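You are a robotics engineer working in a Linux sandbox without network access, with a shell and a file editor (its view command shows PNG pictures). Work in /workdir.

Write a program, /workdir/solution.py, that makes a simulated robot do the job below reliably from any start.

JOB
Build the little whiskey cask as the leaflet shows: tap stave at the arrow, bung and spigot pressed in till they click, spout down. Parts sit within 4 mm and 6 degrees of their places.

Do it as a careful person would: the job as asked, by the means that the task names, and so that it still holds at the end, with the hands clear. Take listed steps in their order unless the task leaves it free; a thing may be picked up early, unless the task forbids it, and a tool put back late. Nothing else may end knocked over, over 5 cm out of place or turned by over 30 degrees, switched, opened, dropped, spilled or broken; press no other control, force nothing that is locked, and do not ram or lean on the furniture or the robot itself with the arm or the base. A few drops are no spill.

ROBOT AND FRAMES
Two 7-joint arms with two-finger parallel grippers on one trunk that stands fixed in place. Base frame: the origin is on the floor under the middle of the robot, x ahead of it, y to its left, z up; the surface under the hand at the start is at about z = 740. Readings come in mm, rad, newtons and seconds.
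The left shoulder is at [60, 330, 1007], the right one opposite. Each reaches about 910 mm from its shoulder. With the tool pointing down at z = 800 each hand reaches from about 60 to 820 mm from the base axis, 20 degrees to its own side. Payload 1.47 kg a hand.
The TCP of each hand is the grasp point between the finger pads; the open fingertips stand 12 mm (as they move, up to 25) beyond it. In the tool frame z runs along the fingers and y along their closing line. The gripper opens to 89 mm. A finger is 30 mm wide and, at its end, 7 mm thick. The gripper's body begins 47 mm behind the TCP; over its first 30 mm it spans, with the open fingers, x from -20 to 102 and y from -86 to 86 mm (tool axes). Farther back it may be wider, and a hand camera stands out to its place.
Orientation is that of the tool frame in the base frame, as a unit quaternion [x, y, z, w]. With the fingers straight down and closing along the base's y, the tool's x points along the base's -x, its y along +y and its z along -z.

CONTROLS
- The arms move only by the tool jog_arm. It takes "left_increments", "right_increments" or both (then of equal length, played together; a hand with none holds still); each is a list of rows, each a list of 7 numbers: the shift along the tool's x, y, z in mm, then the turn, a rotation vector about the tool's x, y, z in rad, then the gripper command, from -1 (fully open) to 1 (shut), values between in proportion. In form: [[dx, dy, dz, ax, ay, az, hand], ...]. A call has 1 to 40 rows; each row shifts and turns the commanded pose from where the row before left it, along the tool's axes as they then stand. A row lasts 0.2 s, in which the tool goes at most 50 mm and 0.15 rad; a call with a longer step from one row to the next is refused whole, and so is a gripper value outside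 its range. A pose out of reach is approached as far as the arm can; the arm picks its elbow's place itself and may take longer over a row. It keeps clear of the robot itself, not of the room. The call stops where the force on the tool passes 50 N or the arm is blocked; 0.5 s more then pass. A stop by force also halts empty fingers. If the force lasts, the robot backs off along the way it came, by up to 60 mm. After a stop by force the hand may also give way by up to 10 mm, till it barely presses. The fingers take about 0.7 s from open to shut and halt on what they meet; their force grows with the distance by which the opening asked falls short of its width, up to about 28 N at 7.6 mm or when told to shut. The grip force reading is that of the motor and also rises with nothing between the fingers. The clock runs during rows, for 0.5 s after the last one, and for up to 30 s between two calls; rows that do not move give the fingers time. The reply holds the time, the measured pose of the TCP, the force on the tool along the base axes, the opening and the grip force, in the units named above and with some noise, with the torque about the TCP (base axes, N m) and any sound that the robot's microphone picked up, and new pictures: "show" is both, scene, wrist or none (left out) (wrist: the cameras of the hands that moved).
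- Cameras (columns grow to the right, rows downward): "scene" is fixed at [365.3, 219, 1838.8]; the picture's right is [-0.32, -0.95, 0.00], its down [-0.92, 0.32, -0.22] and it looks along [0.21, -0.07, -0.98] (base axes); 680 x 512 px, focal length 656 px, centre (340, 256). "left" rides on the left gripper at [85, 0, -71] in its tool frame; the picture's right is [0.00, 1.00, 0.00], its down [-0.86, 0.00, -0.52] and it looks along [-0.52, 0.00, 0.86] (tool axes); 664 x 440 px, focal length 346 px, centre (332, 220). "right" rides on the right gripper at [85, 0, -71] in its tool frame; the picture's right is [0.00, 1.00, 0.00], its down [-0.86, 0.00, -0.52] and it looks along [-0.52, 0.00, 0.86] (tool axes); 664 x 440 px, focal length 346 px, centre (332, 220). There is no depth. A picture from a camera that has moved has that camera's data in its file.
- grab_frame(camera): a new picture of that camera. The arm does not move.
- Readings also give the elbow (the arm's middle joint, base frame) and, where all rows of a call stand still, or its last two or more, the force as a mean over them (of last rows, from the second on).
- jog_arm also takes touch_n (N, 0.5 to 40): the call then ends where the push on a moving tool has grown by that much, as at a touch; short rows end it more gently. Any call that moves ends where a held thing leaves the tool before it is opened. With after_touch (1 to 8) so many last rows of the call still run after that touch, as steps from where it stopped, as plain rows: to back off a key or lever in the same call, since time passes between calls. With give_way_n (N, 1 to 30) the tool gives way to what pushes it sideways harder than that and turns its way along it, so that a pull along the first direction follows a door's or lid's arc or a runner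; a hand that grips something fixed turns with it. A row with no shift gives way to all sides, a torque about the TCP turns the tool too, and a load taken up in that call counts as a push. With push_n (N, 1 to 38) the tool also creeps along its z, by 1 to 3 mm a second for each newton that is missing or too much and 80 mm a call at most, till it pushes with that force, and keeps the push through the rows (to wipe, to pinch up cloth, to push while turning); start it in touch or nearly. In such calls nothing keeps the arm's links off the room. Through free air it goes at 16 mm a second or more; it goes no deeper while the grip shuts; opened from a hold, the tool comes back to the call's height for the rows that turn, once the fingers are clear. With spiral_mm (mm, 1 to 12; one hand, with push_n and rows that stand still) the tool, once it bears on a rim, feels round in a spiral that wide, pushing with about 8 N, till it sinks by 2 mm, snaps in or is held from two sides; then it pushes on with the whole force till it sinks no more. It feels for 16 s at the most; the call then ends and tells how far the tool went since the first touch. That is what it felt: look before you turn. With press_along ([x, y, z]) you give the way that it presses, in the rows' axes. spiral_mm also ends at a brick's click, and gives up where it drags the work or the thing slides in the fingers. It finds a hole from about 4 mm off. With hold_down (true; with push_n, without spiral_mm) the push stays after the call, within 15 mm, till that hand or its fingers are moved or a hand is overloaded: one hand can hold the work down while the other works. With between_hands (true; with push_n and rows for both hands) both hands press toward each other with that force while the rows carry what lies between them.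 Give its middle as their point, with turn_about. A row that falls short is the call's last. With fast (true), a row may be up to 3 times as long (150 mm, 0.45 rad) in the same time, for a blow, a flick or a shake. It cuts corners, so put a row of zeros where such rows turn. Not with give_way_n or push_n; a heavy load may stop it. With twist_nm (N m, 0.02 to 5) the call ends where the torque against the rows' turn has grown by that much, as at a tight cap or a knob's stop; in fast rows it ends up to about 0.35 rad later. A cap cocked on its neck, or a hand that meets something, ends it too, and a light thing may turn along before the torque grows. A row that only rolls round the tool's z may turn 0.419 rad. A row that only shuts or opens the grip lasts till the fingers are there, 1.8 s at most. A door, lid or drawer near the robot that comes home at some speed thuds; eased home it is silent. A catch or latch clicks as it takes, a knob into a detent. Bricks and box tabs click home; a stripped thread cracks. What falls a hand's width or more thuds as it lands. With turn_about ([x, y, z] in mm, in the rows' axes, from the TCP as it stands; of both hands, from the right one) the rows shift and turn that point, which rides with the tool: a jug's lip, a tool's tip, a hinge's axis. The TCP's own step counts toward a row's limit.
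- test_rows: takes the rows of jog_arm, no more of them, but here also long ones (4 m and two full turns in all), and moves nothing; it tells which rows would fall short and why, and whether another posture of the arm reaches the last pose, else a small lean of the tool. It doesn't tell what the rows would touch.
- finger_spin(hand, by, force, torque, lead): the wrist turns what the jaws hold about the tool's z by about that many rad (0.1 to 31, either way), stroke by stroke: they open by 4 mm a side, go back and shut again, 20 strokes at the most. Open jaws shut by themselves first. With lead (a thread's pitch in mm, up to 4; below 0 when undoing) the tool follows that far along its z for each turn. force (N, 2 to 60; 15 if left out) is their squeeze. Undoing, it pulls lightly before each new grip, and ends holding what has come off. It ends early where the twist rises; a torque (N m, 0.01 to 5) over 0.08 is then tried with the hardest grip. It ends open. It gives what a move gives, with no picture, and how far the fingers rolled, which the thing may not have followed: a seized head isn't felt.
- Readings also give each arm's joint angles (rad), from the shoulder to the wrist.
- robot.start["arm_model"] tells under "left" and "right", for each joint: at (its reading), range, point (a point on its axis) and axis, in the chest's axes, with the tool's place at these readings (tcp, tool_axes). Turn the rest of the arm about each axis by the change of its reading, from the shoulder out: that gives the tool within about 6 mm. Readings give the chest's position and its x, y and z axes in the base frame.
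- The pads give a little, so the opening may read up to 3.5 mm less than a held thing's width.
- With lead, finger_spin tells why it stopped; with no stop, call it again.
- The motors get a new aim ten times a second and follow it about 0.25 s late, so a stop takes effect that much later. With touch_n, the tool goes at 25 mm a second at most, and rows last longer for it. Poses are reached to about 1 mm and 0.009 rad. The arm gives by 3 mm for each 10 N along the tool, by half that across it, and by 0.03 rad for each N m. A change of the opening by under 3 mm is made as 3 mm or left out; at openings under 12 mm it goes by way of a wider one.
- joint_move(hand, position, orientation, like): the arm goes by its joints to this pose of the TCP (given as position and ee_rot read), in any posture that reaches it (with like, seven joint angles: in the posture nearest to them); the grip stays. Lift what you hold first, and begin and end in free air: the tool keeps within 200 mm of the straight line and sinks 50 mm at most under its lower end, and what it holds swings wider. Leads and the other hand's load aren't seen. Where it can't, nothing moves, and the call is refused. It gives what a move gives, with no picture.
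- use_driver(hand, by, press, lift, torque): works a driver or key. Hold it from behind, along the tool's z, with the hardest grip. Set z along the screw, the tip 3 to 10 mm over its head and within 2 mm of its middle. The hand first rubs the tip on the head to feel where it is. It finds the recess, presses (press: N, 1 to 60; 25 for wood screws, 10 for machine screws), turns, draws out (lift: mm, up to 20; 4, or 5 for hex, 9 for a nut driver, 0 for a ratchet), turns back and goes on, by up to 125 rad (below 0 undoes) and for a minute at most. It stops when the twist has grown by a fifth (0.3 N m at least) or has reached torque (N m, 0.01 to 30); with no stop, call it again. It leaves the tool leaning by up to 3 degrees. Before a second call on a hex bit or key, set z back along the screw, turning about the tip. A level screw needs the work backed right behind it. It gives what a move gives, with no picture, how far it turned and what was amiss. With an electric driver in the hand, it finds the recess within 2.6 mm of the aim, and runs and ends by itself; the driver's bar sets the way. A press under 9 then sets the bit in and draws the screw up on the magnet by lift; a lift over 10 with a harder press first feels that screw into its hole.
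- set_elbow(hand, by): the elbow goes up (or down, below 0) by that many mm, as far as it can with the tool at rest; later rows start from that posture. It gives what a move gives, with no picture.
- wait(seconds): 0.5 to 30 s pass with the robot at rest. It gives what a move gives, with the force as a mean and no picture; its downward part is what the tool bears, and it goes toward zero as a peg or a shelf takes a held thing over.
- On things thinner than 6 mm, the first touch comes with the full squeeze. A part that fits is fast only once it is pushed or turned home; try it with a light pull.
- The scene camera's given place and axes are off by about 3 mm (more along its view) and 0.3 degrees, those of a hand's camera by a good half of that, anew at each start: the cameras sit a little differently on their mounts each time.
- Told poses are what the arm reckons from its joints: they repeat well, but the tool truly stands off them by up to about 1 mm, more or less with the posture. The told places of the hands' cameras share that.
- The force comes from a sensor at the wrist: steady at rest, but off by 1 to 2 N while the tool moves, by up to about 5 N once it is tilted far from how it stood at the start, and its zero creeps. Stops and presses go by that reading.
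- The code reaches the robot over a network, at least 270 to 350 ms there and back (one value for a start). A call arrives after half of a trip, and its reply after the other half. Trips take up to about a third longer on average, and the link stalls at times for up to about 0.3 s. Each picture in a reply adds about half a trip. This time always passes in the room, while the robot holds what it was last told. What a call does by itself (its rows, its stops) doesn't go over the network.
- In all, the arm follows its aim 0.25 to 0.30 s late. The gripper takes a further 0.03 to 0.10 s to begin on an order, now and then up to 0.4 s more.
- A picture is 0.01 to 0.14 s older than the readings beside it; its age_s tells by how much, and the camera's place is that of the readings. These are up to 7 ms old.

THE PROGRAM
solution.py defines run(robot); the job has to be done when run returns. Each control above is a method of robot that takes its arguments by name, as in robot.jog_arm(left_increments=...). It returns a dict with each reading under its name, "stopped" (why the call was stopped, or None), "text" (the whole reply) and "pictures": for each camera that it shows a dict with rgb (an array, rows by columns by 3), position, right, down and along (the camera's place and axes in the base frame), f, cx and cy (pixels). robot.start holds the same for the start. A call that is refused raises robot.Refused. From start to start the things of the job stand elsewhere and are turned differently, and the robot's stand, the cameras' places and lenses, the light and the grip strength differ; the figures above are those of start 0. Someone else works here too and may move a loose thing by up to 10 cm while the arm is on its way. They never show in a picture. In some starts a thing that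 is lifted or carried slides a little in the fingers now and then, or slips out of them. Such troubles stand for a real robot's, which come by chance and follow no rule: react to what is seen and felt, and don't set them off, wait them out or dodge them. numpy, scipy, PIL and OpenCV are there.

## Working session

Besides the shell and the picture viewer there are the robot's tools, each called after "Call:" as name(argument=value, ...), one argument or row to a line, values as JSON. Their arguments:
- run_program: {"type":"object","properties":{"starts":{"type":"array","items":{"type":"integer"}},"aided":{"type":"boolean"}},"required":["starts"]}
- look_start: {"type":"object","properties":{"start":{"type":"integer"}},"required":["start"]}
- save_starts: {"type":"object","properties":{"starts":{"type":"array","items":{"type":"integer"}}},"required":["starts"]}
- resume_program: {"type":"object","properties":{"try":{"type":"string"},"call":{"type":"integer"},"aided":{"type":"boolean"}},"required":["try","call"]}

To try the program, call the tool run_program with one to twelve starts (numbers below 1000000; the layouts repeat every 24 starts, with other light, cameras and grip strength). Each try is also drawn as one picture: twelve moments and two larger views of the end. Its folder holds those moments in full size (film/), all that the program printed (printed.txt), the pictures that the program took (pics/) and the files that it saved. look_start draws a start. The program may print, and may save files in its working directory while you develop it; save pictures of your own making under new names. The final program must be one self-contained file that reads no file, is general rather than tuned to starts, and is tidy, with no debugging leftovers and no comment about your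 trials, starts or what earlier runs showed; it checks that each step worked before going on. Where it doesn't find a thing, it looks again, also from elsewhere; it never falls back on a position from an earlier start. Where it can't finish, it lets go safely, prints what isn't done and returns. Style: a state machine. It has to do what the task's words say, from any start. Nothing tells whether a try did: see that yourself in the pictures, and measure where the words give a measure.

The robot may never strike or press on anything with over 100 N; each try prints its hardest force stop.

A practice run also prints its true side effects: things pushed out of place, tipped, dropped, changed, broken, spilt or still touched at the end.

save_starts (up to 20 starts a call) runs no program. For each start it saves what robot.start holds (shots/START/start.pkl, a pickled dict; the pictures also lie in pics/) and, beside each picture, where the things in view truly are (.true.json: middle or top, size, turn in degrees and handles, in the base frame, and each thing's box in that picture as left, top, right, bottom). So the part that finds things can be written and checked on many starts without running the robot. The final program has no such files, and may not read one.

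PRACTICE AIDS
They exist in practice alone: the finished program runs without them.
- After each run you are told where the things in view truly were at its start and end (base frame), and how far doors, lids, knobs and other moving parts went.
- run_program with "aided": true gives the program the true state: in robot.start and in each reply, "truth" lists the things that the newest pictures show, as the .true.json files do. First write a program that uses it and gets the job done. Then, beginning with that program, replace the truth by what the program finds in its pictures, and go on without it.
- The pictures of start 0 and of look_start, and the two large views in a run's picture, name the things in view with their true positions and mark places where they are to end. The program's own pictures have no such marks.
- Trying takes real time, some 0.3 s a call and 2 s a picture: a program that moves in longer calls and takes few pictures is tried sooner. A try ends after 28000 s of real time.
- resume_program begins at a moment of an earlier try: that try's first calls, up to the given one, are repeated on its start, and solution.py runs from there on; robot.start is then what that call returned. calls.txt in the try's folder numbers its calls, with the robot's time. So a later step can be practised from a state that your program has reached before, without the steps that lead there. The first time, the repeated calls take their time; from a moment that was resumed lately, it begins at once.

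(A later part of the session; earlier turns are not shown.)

```bash
cd /workdir && cat src/70_bench.py
```

```text
# ---------------------------------------------------------------- what is known of the bench

# Camera places and the points that they look at, to see all of the bench from two sides at least.
SURVEY = {"right": [((400, -250), (440, -210)), ((580, -280), (600, -230)), ((720, -200), (770, -180)),
                    ((620, -40), (660, -60)), ((430, -50), (460, -80))],
          "left": [((390, 170), (440, 190)), ((570, 130), (590, 170)), ((740, 180), (770, 200)),
                   ((770, 450), (800, 430)), ((570, 490), (590, 430)), ((390, 460), (450, 410))]}
BENCH_LOW, BENCH_HIGH = np.array([240, -460, TABLE]), np.array([1020, 680, TABLE])
KIT_LOW = np.array([240, -250, TABLE])  # short of the neighbouring kit
PARTS = {"head": 1, "iron hoop": 1, "copper hoop": 1, "brass hoop": 1, "spigot": 1, "bung": 1, "oak stave": 8}

# The leaflet's steps, and each part's place in the stand's frame.
STEPS = ["tap stave"] + ["oak stave"] * 7 + ["iron hoop", "copper hoop", "brass hoop", "head", "bung", "spigot"]
IRON_STEP, HEAD_STEP, BUNG_STEP, SPIGOT_STEP = 8, 11, 12, 13
PLACES = [turn(2, (k - 2) * np.pi / 4) @ pose((0, APOTHEM + 9.1, GROOVE_FLOOR + 62.5)) for k in range(8)]
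PLACES += [pose((GROOVE_FLOOR + height) * Z) for height in (69.3, 89.8, 111, 117, 145.3)]
PLACES += [pose((62.6, 0, 67.2), HALF_TURN)]
STAVE_TOPS, HEAD_TOP = GROOVE_FLOOR + 125, 28.3
CASK = Shape(*(apply(place, stave_rings()) for place in PLACES[:8]))
NEARBY = (1, 1, 1, 0.015, 0.015, 0.015)
GLARE = 0.55  # the share of a known thing's colour that glare may wash out


def sheet(rings, spacing=12.0):
    return surface_points(Shape(rings, spacing=1e3).quads, spacing)


class Bench:
    """The things on the bench, and the looking that keeps that knowledge fresh."""

    def __init__(self, robot):
        reading = dict(robot.start)
        self.left, self.right = Arm(robot, "left", reading), Arm(robot, "right", reading)
        self.left.other, self.right.other = self.right, self.left
        self.fixed = {}  # stand, rack, holder and leaflet by name
        self.loose = []
        self.built = {}  # the parts of the cask by their steps
        # Until the bench has been seen, all the room that things could take up is out of bounds.
        self.bounds = np.concatenate([
            sheet([block((200, 1100), (-650, 750), [TABLE])[0], block((200, 1100), (-650, 750), [885])[0]]),
            sheet([block((780, 1100), (-650, 750), [TABLE])[0], block((930, 1100), (-650, 750), [1010])[0]])])
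        self.side = 0.0  # how far to the right the job's things reach
        self.strays = np.zeros((0, 3))  # oak that no stave accounts for
        self.balks = []  # the middles of things at which taking hold went wrong
        self.troubles = 0  # since the last part went in

    @property
    def things(self):
        return [*self.fixed.values(), *self.loose, *self.built.values()]

    @property
    def stand(self):
        return self.fixed["stand"].pose

    @property
    def suspects(self):
        """While the tap stave isn't known, the staves that may be it."""
        known = any(thing.kind.name == "tap stave" for thing in self.things)
        return [] if known else [stave for stave in self.all_of("stave") if not stave.plain]

    @property
    def clarity(self):
        """How well a stave that is there matches the pictures, with these cameras and in this light."""
        return np.median([0.65] + [thing.score for thing in self.things if thing.kind.family == "stave"])

    def place(self, step):
        return self.stand @ PLACES[step]

    def misplaced(self, step, thing):
        """How far a part is from a step's place, in mm and rad."""
        place = self.place(step)
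        if thing.kind.round:
            place = pose(place[:3, 3], frame(place[:3, 2], thing.pose[:3, 0]))
        return np.array(apart(thing.pose, place))

    def all_of(self, name):
        return [thing for thing in self.loose if name in (thing.kind.name, thing.kind.family)]

    def room(self, arm, without=(), extra=(), alone=False, bounded=True):
        """What the arm has to keep clear of: things, bounds, the trunk and, unless alone, the other arm."""
        points, things = [self.bounds, self.strays] if bounded else [np.zeros((0, 3))], [*self.things, *extra]
        centres, radii = grid([-20], [0], np.arange(700, 1150, 80)), np.full(6, 150)
        if not alone:
            other = arm.other
            points.append(apply(other.tool, surface_points(box_quads(other.boxes()), 7)))
            things += [other.load] if other.held else []
            more = other.chain.balls(other.q)
            centres, radii = np.r_[centres, more[0]], np.r_[radii, more[1] + 10]
        return Room([thing for thing in things if thing not in without], np.concatenate(points), (centres, radii))

    def screens(self, *shown):
        """The surfaces that may hide those things: all others, and what the hands hold."""
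        loads = [arm.load for arm in (self.left, self.right) if arm.held]
        return quads_of([thing for thing in self.things if thing not in shown] + loads)

    # ------------------------------------------------------------ getting about

    def berth(self, arm):
        """A posture out of the way, high over the arm's own side; None if the arm is there, or there is none."""
        if abs(arm.tool[1, 3]) > 380 and arm.tool[2, 3] > 980:
            return None
        return arm.posture(self.room(arm),
                           pose((420, 430 * np.sign(arm.chain.shoulder[1]), 1030), frame(0.3 * X - Z, X)), near=0)[0]

    def reach(self, arm, q):
        """To a posture, with the other arm going aside first if need be; gives whether there was a clear way."""
        if arm.travel(self.room(arm), q):
            return True
        berth = None if arm.other.busy else self.berth(arm.other)
        return berth is not None and arm.other.travel(self.room(arm.other), berth) and arm.travel(self.room(arm), q)

    def bring(self, arm, q):
        if not self.reach(arm, q):
            raise Trouble(f"no clear way for the {arm.side} arm")

    def park(self, arm):
        berth = self.berth(arm)
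        if berth is not None:
            self.bring(arm, berth)

    def go(self, arm, q, onward=()):
        """To a posture; the other arm makes way for that and for the onward tool poses, if it can."""
        postures = [q]
        for t in [step for a, b in zip([arm.chain.tool(q), *onward], onward) for step in line(a, b)]:
            postures += [posture for posture in [arm.chain.follow(postures[-1], t)] if posture is not None]
        if not arm.other.busy and arm.crowded(postures + list(np.linspace(arm.q, q, 6)[1:])):
            self.park(arm.other)
        self.bring(arm, q)

    def look(self, arm, target, eyes, without=()):
        """A view of the target from the handiest of the eyes, or None where there is none."""
        q = arm.viewpoint(self.room(arm), self.room(arm, without, alone=True, bounded=False),
                          np.asarray(target, float), eyes)
        if q is None or not self.reach(arm, q):
            return None
        if not arm.held and arm.width < WIDE - 4:
            arm.grip(WIDE)
        return arm.snap()

    def side_view(self, arm, thing, away_from=(), zoom=1.0):
        """A close view of a thing from a side that differs from those of the given eyes."""
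        eyes = []
        for angle, (rise, distance) in itertools.product(np.arange(8) * np.pi / 4,
                                                         ((1.15, 215), (0.85, 230), (1.05, 290))):
            way = np.cos(rise) * heading(angle) + np.sin(rise) * Z
            likeness = max((way @ unit(eye - thing.middle) for eye in away_from), default=0)
            eyes.append((thing.middle + way * distance / zoom, 8 * max(0, likeness - 0.7) + (distance - 215) / 100))
        return self.look(arm, thing.middle, eyes, [thing])

    def close_views(self, arm, thing, views=()):
        """The views, and two more of the thing from other sides."""
        views = list(views)
        for _ in range(2):
            views += [v for v in [self.side_view(arm, thing, [v.eye for v in views])] if v]
        return views

    # ------------------------------------------------------------ surveying

    def sweep(self, arm, shift):
        self.park(arm.other)
        views = []
        for place, aim in SURVEY[arm.side]:
            eye = np.r_[np.add(place, shift), 1110]
            inward = unit((arm.chain.shoulder - eye) * (1, 1, 0))
            views.append(self.look(arm, np.r_[aim, TABLE],
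                                   [(eye + inward * by, by / 30) for by in (0, 25, 50, 90)], self.things))
        return [v for v in views if v]

    def fill_gaps(self, views):
        """Further views, of the parts of the bench that fewer than two of the views show."""
        points = grid(np.arange(BENCH_LOW[0], 860, 25), np.arange(self.side, BENCH_HIGH[1], 25), [TABLE + 8])
        points = points[self.room(self.left, alone=True).tree.query(points)[0] > 22]
        spacing, screens = norm(points[:, None] - points), self.screens()
        lack, fresh, more = np.full(len(points), 2.0), views, []
        for _ in range(10):
            for v in fresh:
                lack = np.maximum(0, lack - sample(v.open, v.project(points)) * ~v.hidden(points, screens))
            wants = (spacing < 130) @ lack * (lack > 0.5)
            if wants.max() < 4:
                break
            k = wants.argmax()
            arm = self.left if points[k, 1] > 0 else self.right
            eyes = [v.eye for v in views + more if v.inside(v.project(points[k]))]
            self.park(arm.other)
            fresh = [v for v in [self.side_view(arm, Thing(KINDS["bung"], pose(points[k])), eyes, 0.62)] if v]
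            more += fresh
            lack[spacing[k] < 40] *= 0.4
        return more

    def search(self, name, views, most=1, least=0.5, height=135):
        """Only the hoops and the head are looked for as far right as the neighbouring kit."""
        low = BENCH_LOW if KINDS[name].family in ("hoop", "head") else KIT_LOW
        return find(KINDS[name], views, low, BENCH_HIGH + height * Z, self.things, most, least)

    def forget_moved(self, views):
        """Drops from its lists what the views no longer show in its place."""
        if "stand" in self.fixed:
            stand = self.fixed["stand"]
            seen = refined(stand.kind, stand.pose, views, self.screens(stand))
            if seen.score < 0.3:
                seen = self.find_stand(views) or seen
            if seen.score > 0.2 and np.dot(apart(seen.pose, stand.pose), (1, 60)) > 2.5:
                self.move_stand(seen.pose)
        self.fixed = {name: thing for name, thing in self.fixed.items()
                      if name == "stand" or self.recheck(thing, views)}
        self.loose = [thing for thing in self.loose if self.recheck(thing, views, 0.5)]
        for step in sorted(self.built, reverse=True):
            if step < BUNG_STEP and not self.recheck(self.built[step], views, 0.3):
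                del self.built[step]
            elif step >= IRON_STEP:
                break  # what went in before is held fast by this part

    def find_stand(self, views):
        """The stand, turned so that its x axis points to the arrow's yellow label; or None."""
        label = grid((72, 78, 84), (-13, 13), [11])
        for stand in find(KINDS["stand"], views, BENCH_LOW, BENCH_HIGH + 45 * Z, (), 2, 0.22):
            screens = quads_of(self.loose)
            shares = [colour_share(LABEL, apply(stand.pose @ quarter, label), views, screens) for quarter in QUARTERS]
            if np.argmax(shares) == 0 and shares[0] > 0.2:
                return stand
        return None

    def find_fixed(self, views):
        stand = None if "stand" in self.fixed else self.find_stand(views)
        self.fixed.update({"stand": stand} if stand else {})
        for name, height in (("rack", 10), ("holder", 8), ("leaflet", 135)):
            if name not in self.fixed:
                self.fixed.update({name: thing for thing in self.search(name, views, least=0.22, height=height)})

    def find_loose(self, views):
        """Looks for the parts that are neither built in nor known; gives the names of those still missing."""
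        missing, tall = [], 135 + 55 * bool(self.built)
        for name, count in PARTS.items():
            kind = KINDS[name]
            count -= sum(thing.kind is kind or thing.kind.family == kind.family == "stave" for thing in self.things)
            if count > 0:
                least = 0.77 * self.clarity if kind.family == "stave" else 0.38
                found = self.search(name, views, count, least, tall if self.built or kind.family == "stave" else 60)
                self.loose += found
                missing += [name] * (count - len(found))
        self.tell_tap_stave(views)
        self.strays = np.zeros((0, 3))
        if "oak stave" in missing:
            self.strays = Hull(KINDS["oak stave"], views, KIT_LOW, BENCH_HIGH + tall * Z, self.things).solid_points()
        return missing

    def find_built(self, views, missing):
        """Counts as built in what stands in its place; a stave, hard to find among others, is sought right there."""
        for step in [step for step in range(len(STEPS)) if step not in self.built]:
            name, place = STEPS[step], self.place(step)
            near = [thing for thing in self.all_of(name) if norm((thing.pose - place)[:3, 3]) < 25]
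            found = list(near)
            if step < IRON_STEP and (near or step == self.due and name in missing):
                seated = refined(KINDS[name], place, views, self.screens(*near), NEARBY)
                found += [seated] if seated.score > max([0.42] + [thing.score - 0.08 for thing in near]) else []
            for thing in found:
                if (self.misplaced(step, thing) < (10 if step >= BUNG_STEP else 4, 0.1)).all():
                    self.built[step], self.loose = thing, [other for other in self.loose if other not in near]
                    self.strays = self.strays[norm(self.strays - thing.middle) > 70]

    def search_cask(self, names, views):
        """Looks closely all round the cask for parts that lie on, in or against it."""
        middle, views = self.stand[:3, 3] + 70 * Z, list(views)
        for arm, angles in ((self.right, (-2.7, -1.6, -0.7)), (self.left, (2.7, 1.6, 0.7))):
            self.park(arm.other)
            for angle in angles:
                eyes = [(middle + 270 * (np.cos(rise) * heading(angle + by) + np.sin(rise) * Z), rise + abs(by))
                        for rise in (0.75, 1.0, 1.2) for by in (0, 0.4 * np.sign(angle))]
                views += [v for v in [self.look(arm, middle, eyes, self.things)] if v]
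        for name in names:
            self.loose += find(KINDS[name], views, middle - (135, 135, 70), middle + (135, 135, 135),
                               self.things, 1, 0.7 * self.clarity, True)

    def search_strays(self, views):
        """Looks closely at the biggest lump of oak that no stave accounts for; less proof of a stave is asked there."""
        kind, some = KINDS["oak stave"], self.strays[::10]
        middle = some[cKDTree(some).query_ball_point(some, 40, return_length=True).argmax()]
        views = views + self.close_views(self.left, Thing(kind, pose(middle)))
        if "oak stave" in self.find_loose(views):
            self.loose += find(kind, views, np.maximum(middle - 110, KIT_LOW), middle + 110,
                               self.things, 1, 0.62 * self.clarity)
            self.find_loose(views)

    def tell_tap_stave(self, views):
        """The tap stave is the one with round edges and brass where the boss would be."""
        signs = []
        for stave in self.suspects:
            screens = self.screens(stave)
            facing = [v for v in views if unit(apply(inv(stave.pose @ BOSS), v.eye))[2] > 0.2]
            t = fit(STAVE, stave.pose, facing, NEARBY, screens=screens)[0]
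            _, edges, shown = fit(BARE_BOSS, t, facing, PINNED, (1,), screens)
            brass = colour_share(BOSS_BRASS, apply(t @ BOSS, ring(8.8, 0.5, 10)), facing, screens)
            sign = edges * shown / (shown + 3) + 0.5 * brass
            stave.plain = shown > 40 and sign < 0.45
            signs.append((sign, stave))
        sign, likeliest = max(signs, key=lambda pair: pair[0], default=(0, None))
        if sign > 0.68:
            likeliest.kind = KINDS["tap stave"]
            for stave in self.all_of("oak stave"):
                stave.plain = True

    def search_tap_stave(self):
        """Looks from the front at the staves that may be the tap stave, till one is."""
        ways = np.concatenate([ring(np.cos(rise), np.sin(rise), 12) for rise in (0.6, 0.9, 1.2)])
        for stave in self.suspects:
            middle, front = (stave.pose @ BOSS)[:3, [3, 2]].T
            eyes = [(middle + 230 * way, 4 - 4 * way @ front)
                    for way in ways if way @ front > 0.3 and stave in self.suspects]
            self.tell_tap_stave([v for v in [self.look(self.left, middle, eyes, [stave])] if v])

    def set_bounds(self):
        """The wall behind the leaflet, the leaflet's props, and the neighbouring kit to the right of the parts."""
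        leaflet = self.fixed["leaflet"].pose
        foot, wall = leaflet[0, 3] - 100, leaflet[0, 3] + 105
        side = self.side = min(self.side, *(thing.dots[:, 1].min() - 32 for thing in self.things))
        self.bounds = np.concatenate([
            apply(leaflet, sheet([block((-94, 96), (-210, 210), [0])[0], block((55, 60), (-210, 210), [260])[0]], 7)),
            grid([wall], np.arange(-650, 750, 12), np.arange(TABLE, 1350, 12)),
            sheet(block((500, wall), (side - 350, side), (TABLE, 862))),
            sheet([block((foot, wall), (side - 450, side - 60), [TABLE])[0],
                   block((foot + 150, wall), (side - 450, side - 60), [1005])[0]])])

    def set_up_camera(self, arm, views):
        """Calibrates the hand's camera on the stand, seen with the hand turned three ways; gives the stand's pose."""
        self.park(arm.other)
        stand, room = self.fixed["stand"], self.room(arm)
        out = (stand.pose[:3, 3] - arm.chain.shoulder) * (1, 1, 0)
        middle = stand.pose[:3, 3] - unit(out) * max(0, norm(out) - 650)
        views = list(views)
        for angle in (-1.6, 0, 1.6):
            for height in (150, 190, 230):
                q, _ = arm.posture(room, pose(middle + height * Z, frame(-Z, heading(bearing(out) + angle))))
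                if q is not None and room.whole(arm.chain, q, WIDE, None) > 15:
                    self.bring(arm, q)
                    views.append(arm.snap())
                    break
        t, arm.mount, _ = calibrate(STAND, stand.pose, views, arm.mount, self.screens(stand), tool=inv(arm.camera))
        return t

    # ------------------------------------------------------------ keeping track

    def refit(self, thing, views, least=None):
        """Moves a thing to where the views show it, if they bear it out nearby; the last view has to agree."""
        screens, least = self.screens(thing), least or min(0.45, 0.66 * self.clarity)
        new = (settled if thing in self.loose else refined)(thing.kind, thing.pose, views, screens, tint=GLARE)
        if thing.kind.family == "stave" and apart(new.pose, thing.pose)[1] > 2:
            # The other way round, it has to fit as well as it did before, or else much better than it does as it was.
            kept = refined(thing.kind, thing.pose, views, screens, tint=GLARE)
            new = kept if kept.score > new.score - np.clip(thing.score - new.score, 0, 0.12) else new
        shown = views[-1].shown_edges(thing.kind.shape, new.pose, screens)
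        agreed = views[-1].agreement(thing.kind.shape, new.pose, shown) + 5 > 0.7 * least * shown[1].sum()
        if new.score > least and agreed:
            thing.pose, thing.score = new.pose, new.score
        return new.score > least and agreed

    def recheck(self, thing, views, least=0.22):
        """Whether the views leave a thing where it was; its pose follows what they show of a small shift."""
        screens, core = self.screens(thing), thing.core
        shown = sum(sample(v.open, v.project(core[~v.hidden(core, screens)])).sum() for v in views) / len(core)
        if shown < 0.9:
            return True
        new = refined(thing.kind, thing.pose, views, screens,
                      np.minimum(NEARBY, thing.kind.slack).tolist(), tint=GLARE / 2)
        if thing not in self.built.values():
            sure, kin = max(0.45, 0.8 * thing.score), [other for other in self.things if other.kind is thing.kind]
            for by in np.r_[[np.zeros(3)], ring(8, 0, 6)] if new.score < sure - 0.05 else ():
                moved = refined(thing.kind, shifted(thing.pose, by), views, screens, tint=GLARE / 2)
                alone = not any(overlap(moved, other) for other in kin if other is not thing)
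                new = moved if alone and moved.score > max(sure, new.score + 0.03) else new
            thing.pose = new.pose if new.score > sure else thing.pose
        return new.score > least

    def move_stand(self, t):
        motion = t @ inv(self.stand)
        for thing in (self.fixed["stand"], *self.built.values()):
            thing.pose = motion @ thing.pose

    def watch(self, arm, sure=False):
        """Has the arm's camera watch the stand from its own side, and follows the stand if that has shifted."""
        stand, sign, posted = self.fixed["stand"], np.sign(arm.chain.shoulder[1]), arm.post is not None
        eyes = [(stand.pose[:3, 3] + heading(sign * angle) * out + 0.58 * out * Z, abs(angle - 1.95) + (out - 345) / 60)
                for angle in (1.95, 1.7, 2.2, 1.45) for out in (345, 420)]
        view = arm.snap() if posted else self.look(arm, stand.pose[:3, 3] + (-45, -20 * sign, 120), eyes, self.things)
        if view is None:
            raise Trouble(f"the {arm.side} camera has no place to watch from")
        screens = self.screens(stand)
        seen = refined(stand.kind, stand.pose, [view], screens)
        if seen.score < 0.2:
            raise Trouble("the stand isn't where it was")
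        if np.dot(apart(seen.pose, stand.pose), (1, 60)) > (1.5 if posted else 4) and not sure:
            # One slanting view can't tell a shift for certain.
            views = self.close_views(arm, stand, [view])
            seen = max((refined(stand.kind, t, views, screens) for t in (stand.pose, seen.pose)),
                       key=lambda thing: thing.score)
            if np.dot(apart(seen.pose, stand.pose), (1, 60)) > (1.5 if posted or len(views) > 1 else 7):
                self.move_stand(seen.pose)
            return self.watch(arm, True)
        if not posted:
            arm.post = calibrate(STAND, stand.pose, [view], arm.mount, screens, PINNED)[1]

    def check_load(self, arm, views):
        """Measures how the held thing sits between the fingers."""
        arm.check_hold()
        kind, tool = arm.held.kind, arm.tool
        screens, pads = quads_of(self.things), pose(Z * (fingertip(arm.width) - 12))
        best = refined(kind, arm.load.pose, views, screens, IN_HAND, tool[:3, :3], GLARE)
        # Less proof of a slip is asked once something has gone wrong.
        proof = 0 if self.troubles % 2 else min(0.57, best.score + 0.16)
        for angle, slide in itertools.product((0, 0.1, -0.1, 0.22, -0.22, 0.4, -0.4), (0, 5, 11, 18)):
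            if best.score < 0.62 and (angle or slide) and slide < kind.size / 5:
                t = shifted(tool @ pads @ turn(1, angle) @ inv(pads) @ arm.held.pose, -slide * Z)
                thing = refined(kind, t, views, screens, IN_HAND, tool[:3, :3], GLARE)
                best = thing if thing.score > max(best.score + 0.03, proof) else best
        if best.score < 0.28:
            raise Trouble(f"the {kind.name} can't be made out in the hand")
        arm.held = Thing(kind, inv(tool) @ best.pose, best.score)
```

```bash
cd /workdir && cat src/30_find.py
```

```text
# ---------------------------------------------------------------- finding things

ANY = (-9, 9)
OAK = ((0.055, 0.5), (-0.08, 9), ANY)
PALE_OAK = ((0.035, 0.25), (-0.1, 0.25), ANY)
GREY = ((-9, -0.06), (-9, -0.15), (-9, 1.6))
UMBER = ((-0.11, 0.14), (-9, -0.07), (-9, 1.6))
PAPER = ((-9, -0.04), (-9, -0.1), (0.6, 9))
IRON = ((-9, 0.08), (-9, 0.15), ANY, (-9, 0.8))
COPPER = ((0.15, 9), (0.03, 9), ANY)
BRASS = ((-0.1, 0.3), (0.22, 9), ANY)
BOSS_BRASS = ((-0.1, 0.3), (0.4, 9), ANY)
LABEL = ((-0.2, 0.3), (0.12, 9), ANY)
WALNUT = ((0.04, 0.45), (-9, 0.12), ANY, ANY, (0.12, 9))
QUARTERS = [turn(2, k * np.pi / 2) for k in range(4)]


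class Kind:
    """What a thing looks like: its shape, a rough outline for searching, and points of its core with their colour.

    rests are the poses in which it stands on the bench; a loose thing may also lie any other way.
    """

    def __init__(self, name, shape, rough, colour, core, rests=(SAME,), flips=(SAME,), loose=True, cell=4.0):
        self.name, self.shape, self.rough, self.colour = name, shape, rough, colour
        self.core, self.rests, self.flips = np.array(core, np.float32), np.array(rests), flips
        self.loose, self.cell = loose, cell
        self.family = name.split()[-1]
        self.round = self.family in ("hoop", "head", "bung")
        self.slack = FREE if loose else FLAT
        self.box = np.array([shape.corners.min(0), shape.corners.max(0)])
        self.size = norm(self.box[1] - self.box[0])

    def skin(self):
        """Points all over the surface, closely enough spaced to keep a finger clear of it."""
        return surface_points(self.shape.quads, 2.0 if self.size < 400 else 7.0)

    def dots(self):
        """Fewer of them, enough for the gripper's body and the arm."""
        return thinned(self.skin, 6.0)

    def tree(self):
        return cKDTree(self.skin)


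class Thing:
    """A thing of a kind at a pose, with the share of its edges that the pictures bore out."""

    def __init__(self, kind, t, score=0.0):
        self.kind, self.pose, self.score = kind, t, score
        self.laid = False  # whether the robot has laid it down where it is
        self.plain = False  # whether a stave is known not to be the tap stave

    @property
    def middle(self):
        return apply(self.pose, self.kind.box.mean(0))

    @property
    def quads(self):
        return self.kind.shape.placed(self.pose)

    @property
    def core(self):
        return apply(self.pose, self.kind.core)

    @property
    def skin(self):
        return apply(self.pose, self.kind.skin)

    @property
    def dots(self):
        return apply(self.pose, self.kind.dots)

    @property
    def tilt(self):
        return np.arccos(np.clip(self.pose[2, 2], -1, 1))


def surface_points(quads, spacing):
    points = []
    for a, b, c, d in quads:
        u, v = grid(*(np.linspace(0, 1, int(length / spacing) + 2)
                      for length in (max(norm(b - a), norm(c - d)), max(norm(d - a), norm(c - b))))).T[..., None]
        points.append((a + (b - a) * u) * (1 - v) + (d + (c - d) * u) * v)
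    return thinned(np.concatenate(points), spacing / 2)


def thinned(points, cell):
    return points[np.unique(np.floor(points / cell).astype(np.int64) @ (1, 4099, 4099 ** 2), return_index=True)[1]]


def quads_of(things):
    return np.concatenate([np.zeros((0, 4, 3))] + [thing.quads for thing in things])


def hoop_kind(name, radius, colour):
    return Kind(name, Shape(hoop_rings(radius), spacing=7), Shape(hoop_rings(radius, 16), spacing=25), colour,
                ring(radius - 1.2, 6.3, 12), cell=3.0)


def stave_kind(name, shape):
    return Kind(name, shape, Shape(block((-20.5, 20.5), (-7.5, 3.5), (-62.5, 62.5)), spacing=18), OAK,
                grid((-13, 13), [-2], (-54, 54, 0, -27, 27)),
                rests=[pose(8.5 * Z, about(0, np.pi / 2)), pose(6 * Z, about(0, -np.pi / 2)), pose(65 * Z)],
                flips=(SAME, turn(1, np.pi), pose(-4 * Y) @ turn(2, np.pi), pose(-4 * Y) @ turn(0, np.pi)))


KINDS = {kind.name: kind for kind in (
    Kind("stand", STAND, Shape(block((-69, 94), (-69, 69), (10, 11)), lathe([(45.9, 41), (45.9, 41.6)], 8), spacing=16),
         GREY, np.r_[grid((-60, 60, 84), (-58, 58), [11]), ring(55, 38, 6)], flips=QUARTERS, loose=False, cell=6.0),
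    Kind("rack", RACK, Shape(block((-100, 100), (-106, 106), (5, 6)),
                             *(block((x - 11, x + 11), (y - 26, y + 26), (20, 21)) for x, y in SOCKETS), spacing=30),
         UMBER, grid((-88, 88, -40, 40), (-94, 94, -30, 30), [6]), flips=QUARTERS, loose=False, cell=6.0),
    Kind("holder", HOLDER,
         Shape(block((-29.5, 29.5), (-49.5, 49.5), (4, 5)), lathe([(8.5, 21), (8.5, 22)], 8) - 28 * Y, spacing=10),
         UMBER, grid((-23, 23), (-43, 43, 0), [5]), flips=(SAME, turn(2, np.pi)), loose=False),
    Kind("leaflet", LEAFLET, LEAFLET, PAPER,
         [(-96 + 0.581 * (z - 4), y, z) for z in (9, 70, 130) for y in (-204, 204, 0)],
         flips=[pose(by * Y) for by in range(-108, 109, 9)], loose=False, cell=6.0),
    stave_kind("oak stave", STAVE),
    stave_kind("tap stave", TAP_STAVE),
    hoop_kind("iron hoop", 60.5, IRON),
    hoop_kind("copper hoop", 57.8, COPPER),
    hoop_kind("brass hoop", 55.2, BRASS),
    Kind("head", HEAD,
         Shape(lathe([(52.4, 9), (52.4, 14), (15.9, 14), (15.9, 28.3), (8, 28.3), (8, 25)], 12), spacing=27), PALE_OAK,
         np.r_[ring(43, 11, 8), ring(13, 12, 3)], rests=[SAME, pose(28.3 * Z, about(0, np.pi))],
         flips=(SAME, pose(22 * Z) @ turn(0, np.pi))),
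    Kind("bung", BUNG, Shape(lathe([(7.4, -13.5), (7.4, 0), (11.7, 0), (11.7, 14)], 8), spacing=7), WALNUT,
         np.r_[ring(8, 4, 3), ring(-8, 10, 3)],
         rests=[pose(11.7 * Z, about(0, np.pi / 2)), pose(15 * Z, about(0, np.pi)), pose(22 * Z)],
         flips=(SAME, turn(0, np.pi), pose(14 * Z) @ turn(0, np.pi)), cell=2.5),
    Kind("spigot", SPIGOT, Shape(block((-27, 0), (-7.3, 7.3), (-7.2, 7.2)), block((0, 17), (-3.6, 3.6), (-3.6, 3.6)),
                                 block((-26, -5), (-2.7, 2.7), (14, 21)), spacing=7), BRASS,
         [(-22, 0, 0), (12, 0, 0), (-5, 4, -2), (-5, -4, -2), (-20, 4, -2), (-20, -4, -2)],
         rests=[pose(35 * Z), pose(7.8 * Z, about(0, np.pi / 2)), pose(7.8 * Z, about(0, -np.pi / 2))],
         flips=[turn(0, k * np.pi / 2) for k in range(4)], cell=2.5),
)}


class Hull:
    """The cells of a box that have the kind's colour in all views in which no known stave hides them."""

    def __init__(self, kind, views, low, high, known=(), crowded=False):
        self.low, self.cell, self.crowded = np.asarray(low, np.float32), kind.cell, crowded
        self.count = np.ceil((np.asarray(high) - low) / self.cell).astype(int) + 1
        self.values, layers = np.zeros(self.count, np.float32), [self.layers(kind, v, known) for v in views]
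        for first in range(0, self.count[0], 16):
            slab = (min(16, self.count[0] - first), *self.count[1:])
            index = np.indices(slab, np.int16).reshape(3, -1).T + np.int16((first, 0, 0))
            doubt, seen = np.zeros((2, len(index)), np.float32)
            for v, image in zip(views, layers):
                cells = self.low + index * np.float32(self.cell)
                values = sample(image, v.project(cells))
                values *= values[:, 2:] * norm(cells - v.eye.astype(np.float32))[:, None] < 1
                keep = doubt + values[:, 0] < 2.5
                index, doubt, seen = index[keep], (doubt + values[:, 0])[keep], (seen + values[:, 1])[keep]
            self.values[tuple(index.T)] = np.exp(-doubt * 3 / np.clip(seen, 1, 4)) * (seen > min(2, len(views)) - 0.5)
        self.points = (self.low + np.argwhere(self.values > 0.6) * self.cell).astype(np.float32)
        self.explain(kind, views, known)

    @staticmethod
    def layers(kind, view, known):
        """Per pixel: what speaks against the colour, whether it shows the room, and 1 / distance of a known stave."""
        misfit = cv2.erode(view.misfit(kind.colour), np.ones((3, 3), np.uint8))
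        behind = np.zeros_like(misfit)
        for thing in sorted(known, key=lambda thing: -norm(thing.middle - view.eye)):
            if thing.kind.family == "stave":
                behind[view.mask(thing.quads, 2)] = 1 / (norm(thing.middle - view.eye) + 35)
        return cv2.merge([misfit, view.open, behind])

    def explain(self, kind, views, known):
        """Keeps as points only the cells whose colour the known things don't account for in two views.

        With crowded, it drops only the cells that lie right at the known things.
        """
        if self.crowded:
            tree = cKDTree(np.concatenate([thing.dots for thing in known]))
            self.points = self.points[tree.query(self.points, distance_upper_bound=7)[0] > 6]
            return
        bare = np.zeros(len(self.points))
        cover = quads_of([thing for thing in known if thing.kind.name not in ("rack", "holder")])
        for v in views:
            own = (v.misfit(kind.colour) < 0.3) & (v.open > 0) & ~v.mask(cover, 3)
            bare += sample(own.astype(np.float32), v.project(self.points))
        self.points = self.points[bare > min(2, len(views)) - 0.5]

    def solid_points(self):
        """The points that lie in a lump of some size."""
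        near = cKDTree(self.points).query_ball_point(self.points, 3 * self.cell, return_length=True)
        return self.points[near > 60].astype(float)

    def at(self, points):
        index = np.round((points - self.low) / self.cell).astype(int)
        within = ((index >= 0) & (index < self.count)).all(-1)
        return self.values[tuple(np.clip(index, 0, self.count - 1).T)] * within


def seed_poses(kind, hull, random, count):
    """Random poses whose cores lie in the hull."""
    rests = kind.rests[random.integers(len(kind.rests), size=count)]
    r = about(2, random.uniform(-np.pi, np.pi, count)) @ rests[:, :3, :3]
    free = random.random(count) < 0.7 * kind.loose
    turns = random.normal(size=(free.sum(), 3)) * random.choice([0.15, 0.5, 1.5], (free.sum(), 1))
    r[free] = Rotation.from_rotvec(turns).as_matrix() @ r[free]
    r = r.astype(np.float32)
    p = hull.points[random.integers(len(hull.points), size=count)] + random.uniform(-0.5, 0.5, (count, 3)) * kind.cell
    p -= np.einsum("nij,nj->ni", r, kind.core[random.integers(len(kind.core), size=count)])
    p[~free, 2] = TABLE + rests[~free, 2, 3]
    lack = np.zeros(count)
    for k, point in enumerate(kind.core):
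        lack += 1 - hull.at(p + r @ point)
        keep = lack < 0.7 + (0.2 if kind.loose else 0.55) * k
        p, r, lack = p[keep], r[keep], lack[keep]
    return p.astype(np.float32), r, -lack


def merit(kind, p, r, views):
    """How well each of many poses matches the views, by rough outline and colour."""
    if len(p) > 1500:
        return np.concatenate([merit(kind, p[k:k + 1500], r[k:k + 1500], views) for k in range(0, len(p), 1500)])
    rough = kind.rough
    level = np.sum(rough.normals * rough.points, axis=2)[:, None]
    turned = r.transpose(0, 2, 1)
    points = p[:, None] + rough.points.astype(np.float32) @ turned
    ahead = points + rough.tangents.astype(np.float32) @ turned
    core = p[:, None] + kind.core @ turned
    edge, shown, misfit, seen = np.zeros((4, len(p)))
    for v in views:
        values = sample(cv2.merge([v.misfit(kind.colour), v.open]), v.project(core)).sum(1)
        misfit += values[:, 0]
        seen += values[:, 1]
        k = np.flatnonzero(values[:, 1] > 1)
        facing = np.einsum("nj,nji->ni", v.eye - p[k], r[k]) @ rough.normals.transpose(0, 2, 1) > level
        i, j = np.nonzero((facing[0] != facing[1]) & rough.convex)
        uv = v.project(points[k[i], j])
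        along = v.project(ahead[k[i], j]) - uv
        weights = rough.weights[j] * sample(v.open, uv) * norm(along)
        uv[:, 1] += v.size[1] * (np.round(bearing(along) * 8 / np.pi) % 8)
        edge += np.bincount(k[i], weights * sample(v.nearness, uv) / 255, len(p))
        shown += np.bincount(k[i], weights, len(p))
    sunk = np.maximum(0, TABLE - 3 - points[..., 2].min(1))
    return edge / (shown + 10) - 0.8 * (misfit + 1) / (seen + 1) - 0.03 * sunk


def best_apart(p, scores, cell, each, most):
    """The indices of the best scores, with at most so many in each cell of space."""
    order = np.argsort(-scores)
    keys = np.floor(p[order] / cell).astype(np.int64) @ (1, 4099, 4099 ** 2)
    by_cell = np.argsort(keys, kind="stable")
    rank = np.empty(len(p), int)
    rank[by_cell] = np.arange(len(p)) - np.searchsorted(keys[by_cell], keys[by_cell])
    return order[rank < each][:most]


def likely_poses(kind, views, hull, random, most):
    """The poses that a random search and some hill climbing leave over, best first."""
    count = int(np.clip(len(hull.points) * 100, 6e4, 5e5))
    p, r, scores = map(np.concatenate, zip(*(seed_poses(kind, hull, random, count // 6) for _ in range(6))))
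    if not len(p):
        return []
    k = best_apart(p, scores, kind.size / 10, 40, 8000)
    p, r, scores = p[k], r[k], merit(kind, p[k], r[k], views)
    freedom = np.array([1, 1, 1, 1, 1, 1] if kind.loose else [1, 1, 0, 0, 0, 1])
    for reach, kept in zip((4, 4, 3, 3, 2, 2, 1.5, 1.5, 1, 1), (300, 200, 150, 120, 100, 80, 70, 60, 60, 60)):
        k = best_apart(p, scores, kind.size / 8, 4, kept)
        p, r, scores = p[k], r[k], scores[k]
        steps = random.normal(size=(len(p), 14, 6)) * freedom * (random.random((len(p), 14, 6)) < 0.5)
        steps *= reach * min(1, kind.size / 70) * np.r_[1, 1, 1, [3 / kind.size] * 3]
        steps[:, 0] = 0
        p = (p[:, None] + steps[..., :3]).reshape(-1, 3).astype(np.float32)
        r = (Rotation.from_rotvec(steps[..., 3:].reshape(-1, 3)).as_matrix() @ np.repeat(r, 14, 0)).astype(np.float32)
        scores = merit(kind, p, r, views)
        k = scores.reshape(-1, 14).argmax(1) + 14 * np.arange(len(p) // 14)
        p, r, scores = p[k], r[k], scores[k]
    poses = []
    for k in np.argsort(-scores):
        t = pose(p[k], Rotation.from_matrix(r[k]).as_matrix())
        if len(poses) < most and all(gap(kind, t, other) > kind.size / 15 for other in poses):
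            poses.append(t)
    return poses


def gap(kind, a, b):
    """How far the kind's core at one pose is from its core at another, whichever way round."""
    return norm(apply(a, kind.core)[:, None] - apply(b, kind.core)).min(1).mean()


def colour_share(colour, points, views, screens):
    """The share of the points that show the colour where nothing hides them."""
    misfit = seen = 0.0
    for v in views:
        uv = v.project(points[~v.hidden(points, screens)])
        misfit += sample(v.misfit(colour), uv).sum()
        seen += sample(v.open, uv).sum()
    return 1 - (misfit + 0.5) / (seen + 0.5)


def refined(kind, t, views, screens, slack=None, axes=np.eye(3), tint=0.0):
    """The thing at the pose that a fit from t reaches; its score counts edges and colour, of which tint is granted."""
    views = [v for v in views if v.inside(v.project(apply(t, kind.core))).any()]
    fitted, share, total = fit(kind.shape, t, views, slack or kind.slack, screens=screens, axes=axes)
    thing = Thing(kind, fitted)
    height = apply(fitted, kind.shape.corners)[:, 2].min() - TABLE
    if height > -5:
        colour = colour_share(kind.colour, thing.core, views, screens)
        thing.score = share * total / (total + 15) * min(1, tint + 1.15 * colour)
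        thing.pose = shifted(fitted, -height * Z) if height < 2 and slack is not IN_HAND else fitted
    return thing


def settled(kind, t, views, screens, tint=0.0):
    """The best fit near t, whichever way round; a weak one is tried again from poses around it."""
    best = max((refined(kind, t @ flip, views, screens, tint=tint) for flip in kind.flips),
               key=lambda thing: thing.score)
    random = np.random.default_rng(0)
    for k in range(12 * kind.loose):
        if best.score > 0.66:
            break
        jolt = nudged(SAME, random.normal(size=6) * (1.5, 1.5, 1.5, 0.03, 0.03, 0.2))
        thing = refined(kind, best.pose @ kind.flips[k % len(kind.flips)] @ jolt, views, screens, tint=tint)
        if thing.score > best.score:
            best = thing
    if kind.family == "hoop" and best.tilt > np.pi / 2:
        best.pose = best.pose @ pose(kind.box[1, 2] * Z) @ turn(0, np.pi)
    if kind.round and np.sin(best.tilt) > 0.25:
        best.pose = pose(best.pose[:3, 3], frame(best.pose[:3, 2], np.cross(Z, best.pose[:3, 2])))
    return best


def overlap(a, b):
    """Whether two things would take up the same room."""
    filled = ((b.core[:, None] + b.core) / 2)[norm(b.core[:, None] - b.core) < 40]
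    return (norm(a.core[:, None] - filled).min(1) < 8).sum() > 2 or norm(a.middle - b.middle) < 9


def find(kind, views, low, high, known=(), most=1, least=0.5, crowded=False):
    """Up to so many things of the kind in a box of space, besides the known things."""
    random = np.random.default_rng(len(known) + len(views))
    hull = Hull(kind, views, low, high, known, crowded)
    found, misses = [], 0
    while len(found) < most and misses < 3 and len(hull.points) > 3:
        others = list(known) + found
        tried = [refined(kind, t, views, quads_of(others))
                 for t in likely_poses(kind, views, hull, random, 6 + 2 * (most - len(found)))]
        before = len(found)
        tried.sort(key=lambda thing: -thing.score)
        for thing in tried:
            others = list(known) + found
            if len(found) == most or thing.score < 0.75 * max(least, tried[0].score):
                break
            if not any(overlap(thing, other) for other in others if other.kind.loose):
                thing = settled(kind, thing.pose, views, quads_of(others))
                if thing.score > least and not any(overlap(thing, other) for other in others if other.kind.loose):
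                    found.append(thing)
        misses += len(found) == before
        hull.explain(kind, views, list(known) + found)
    return found
```

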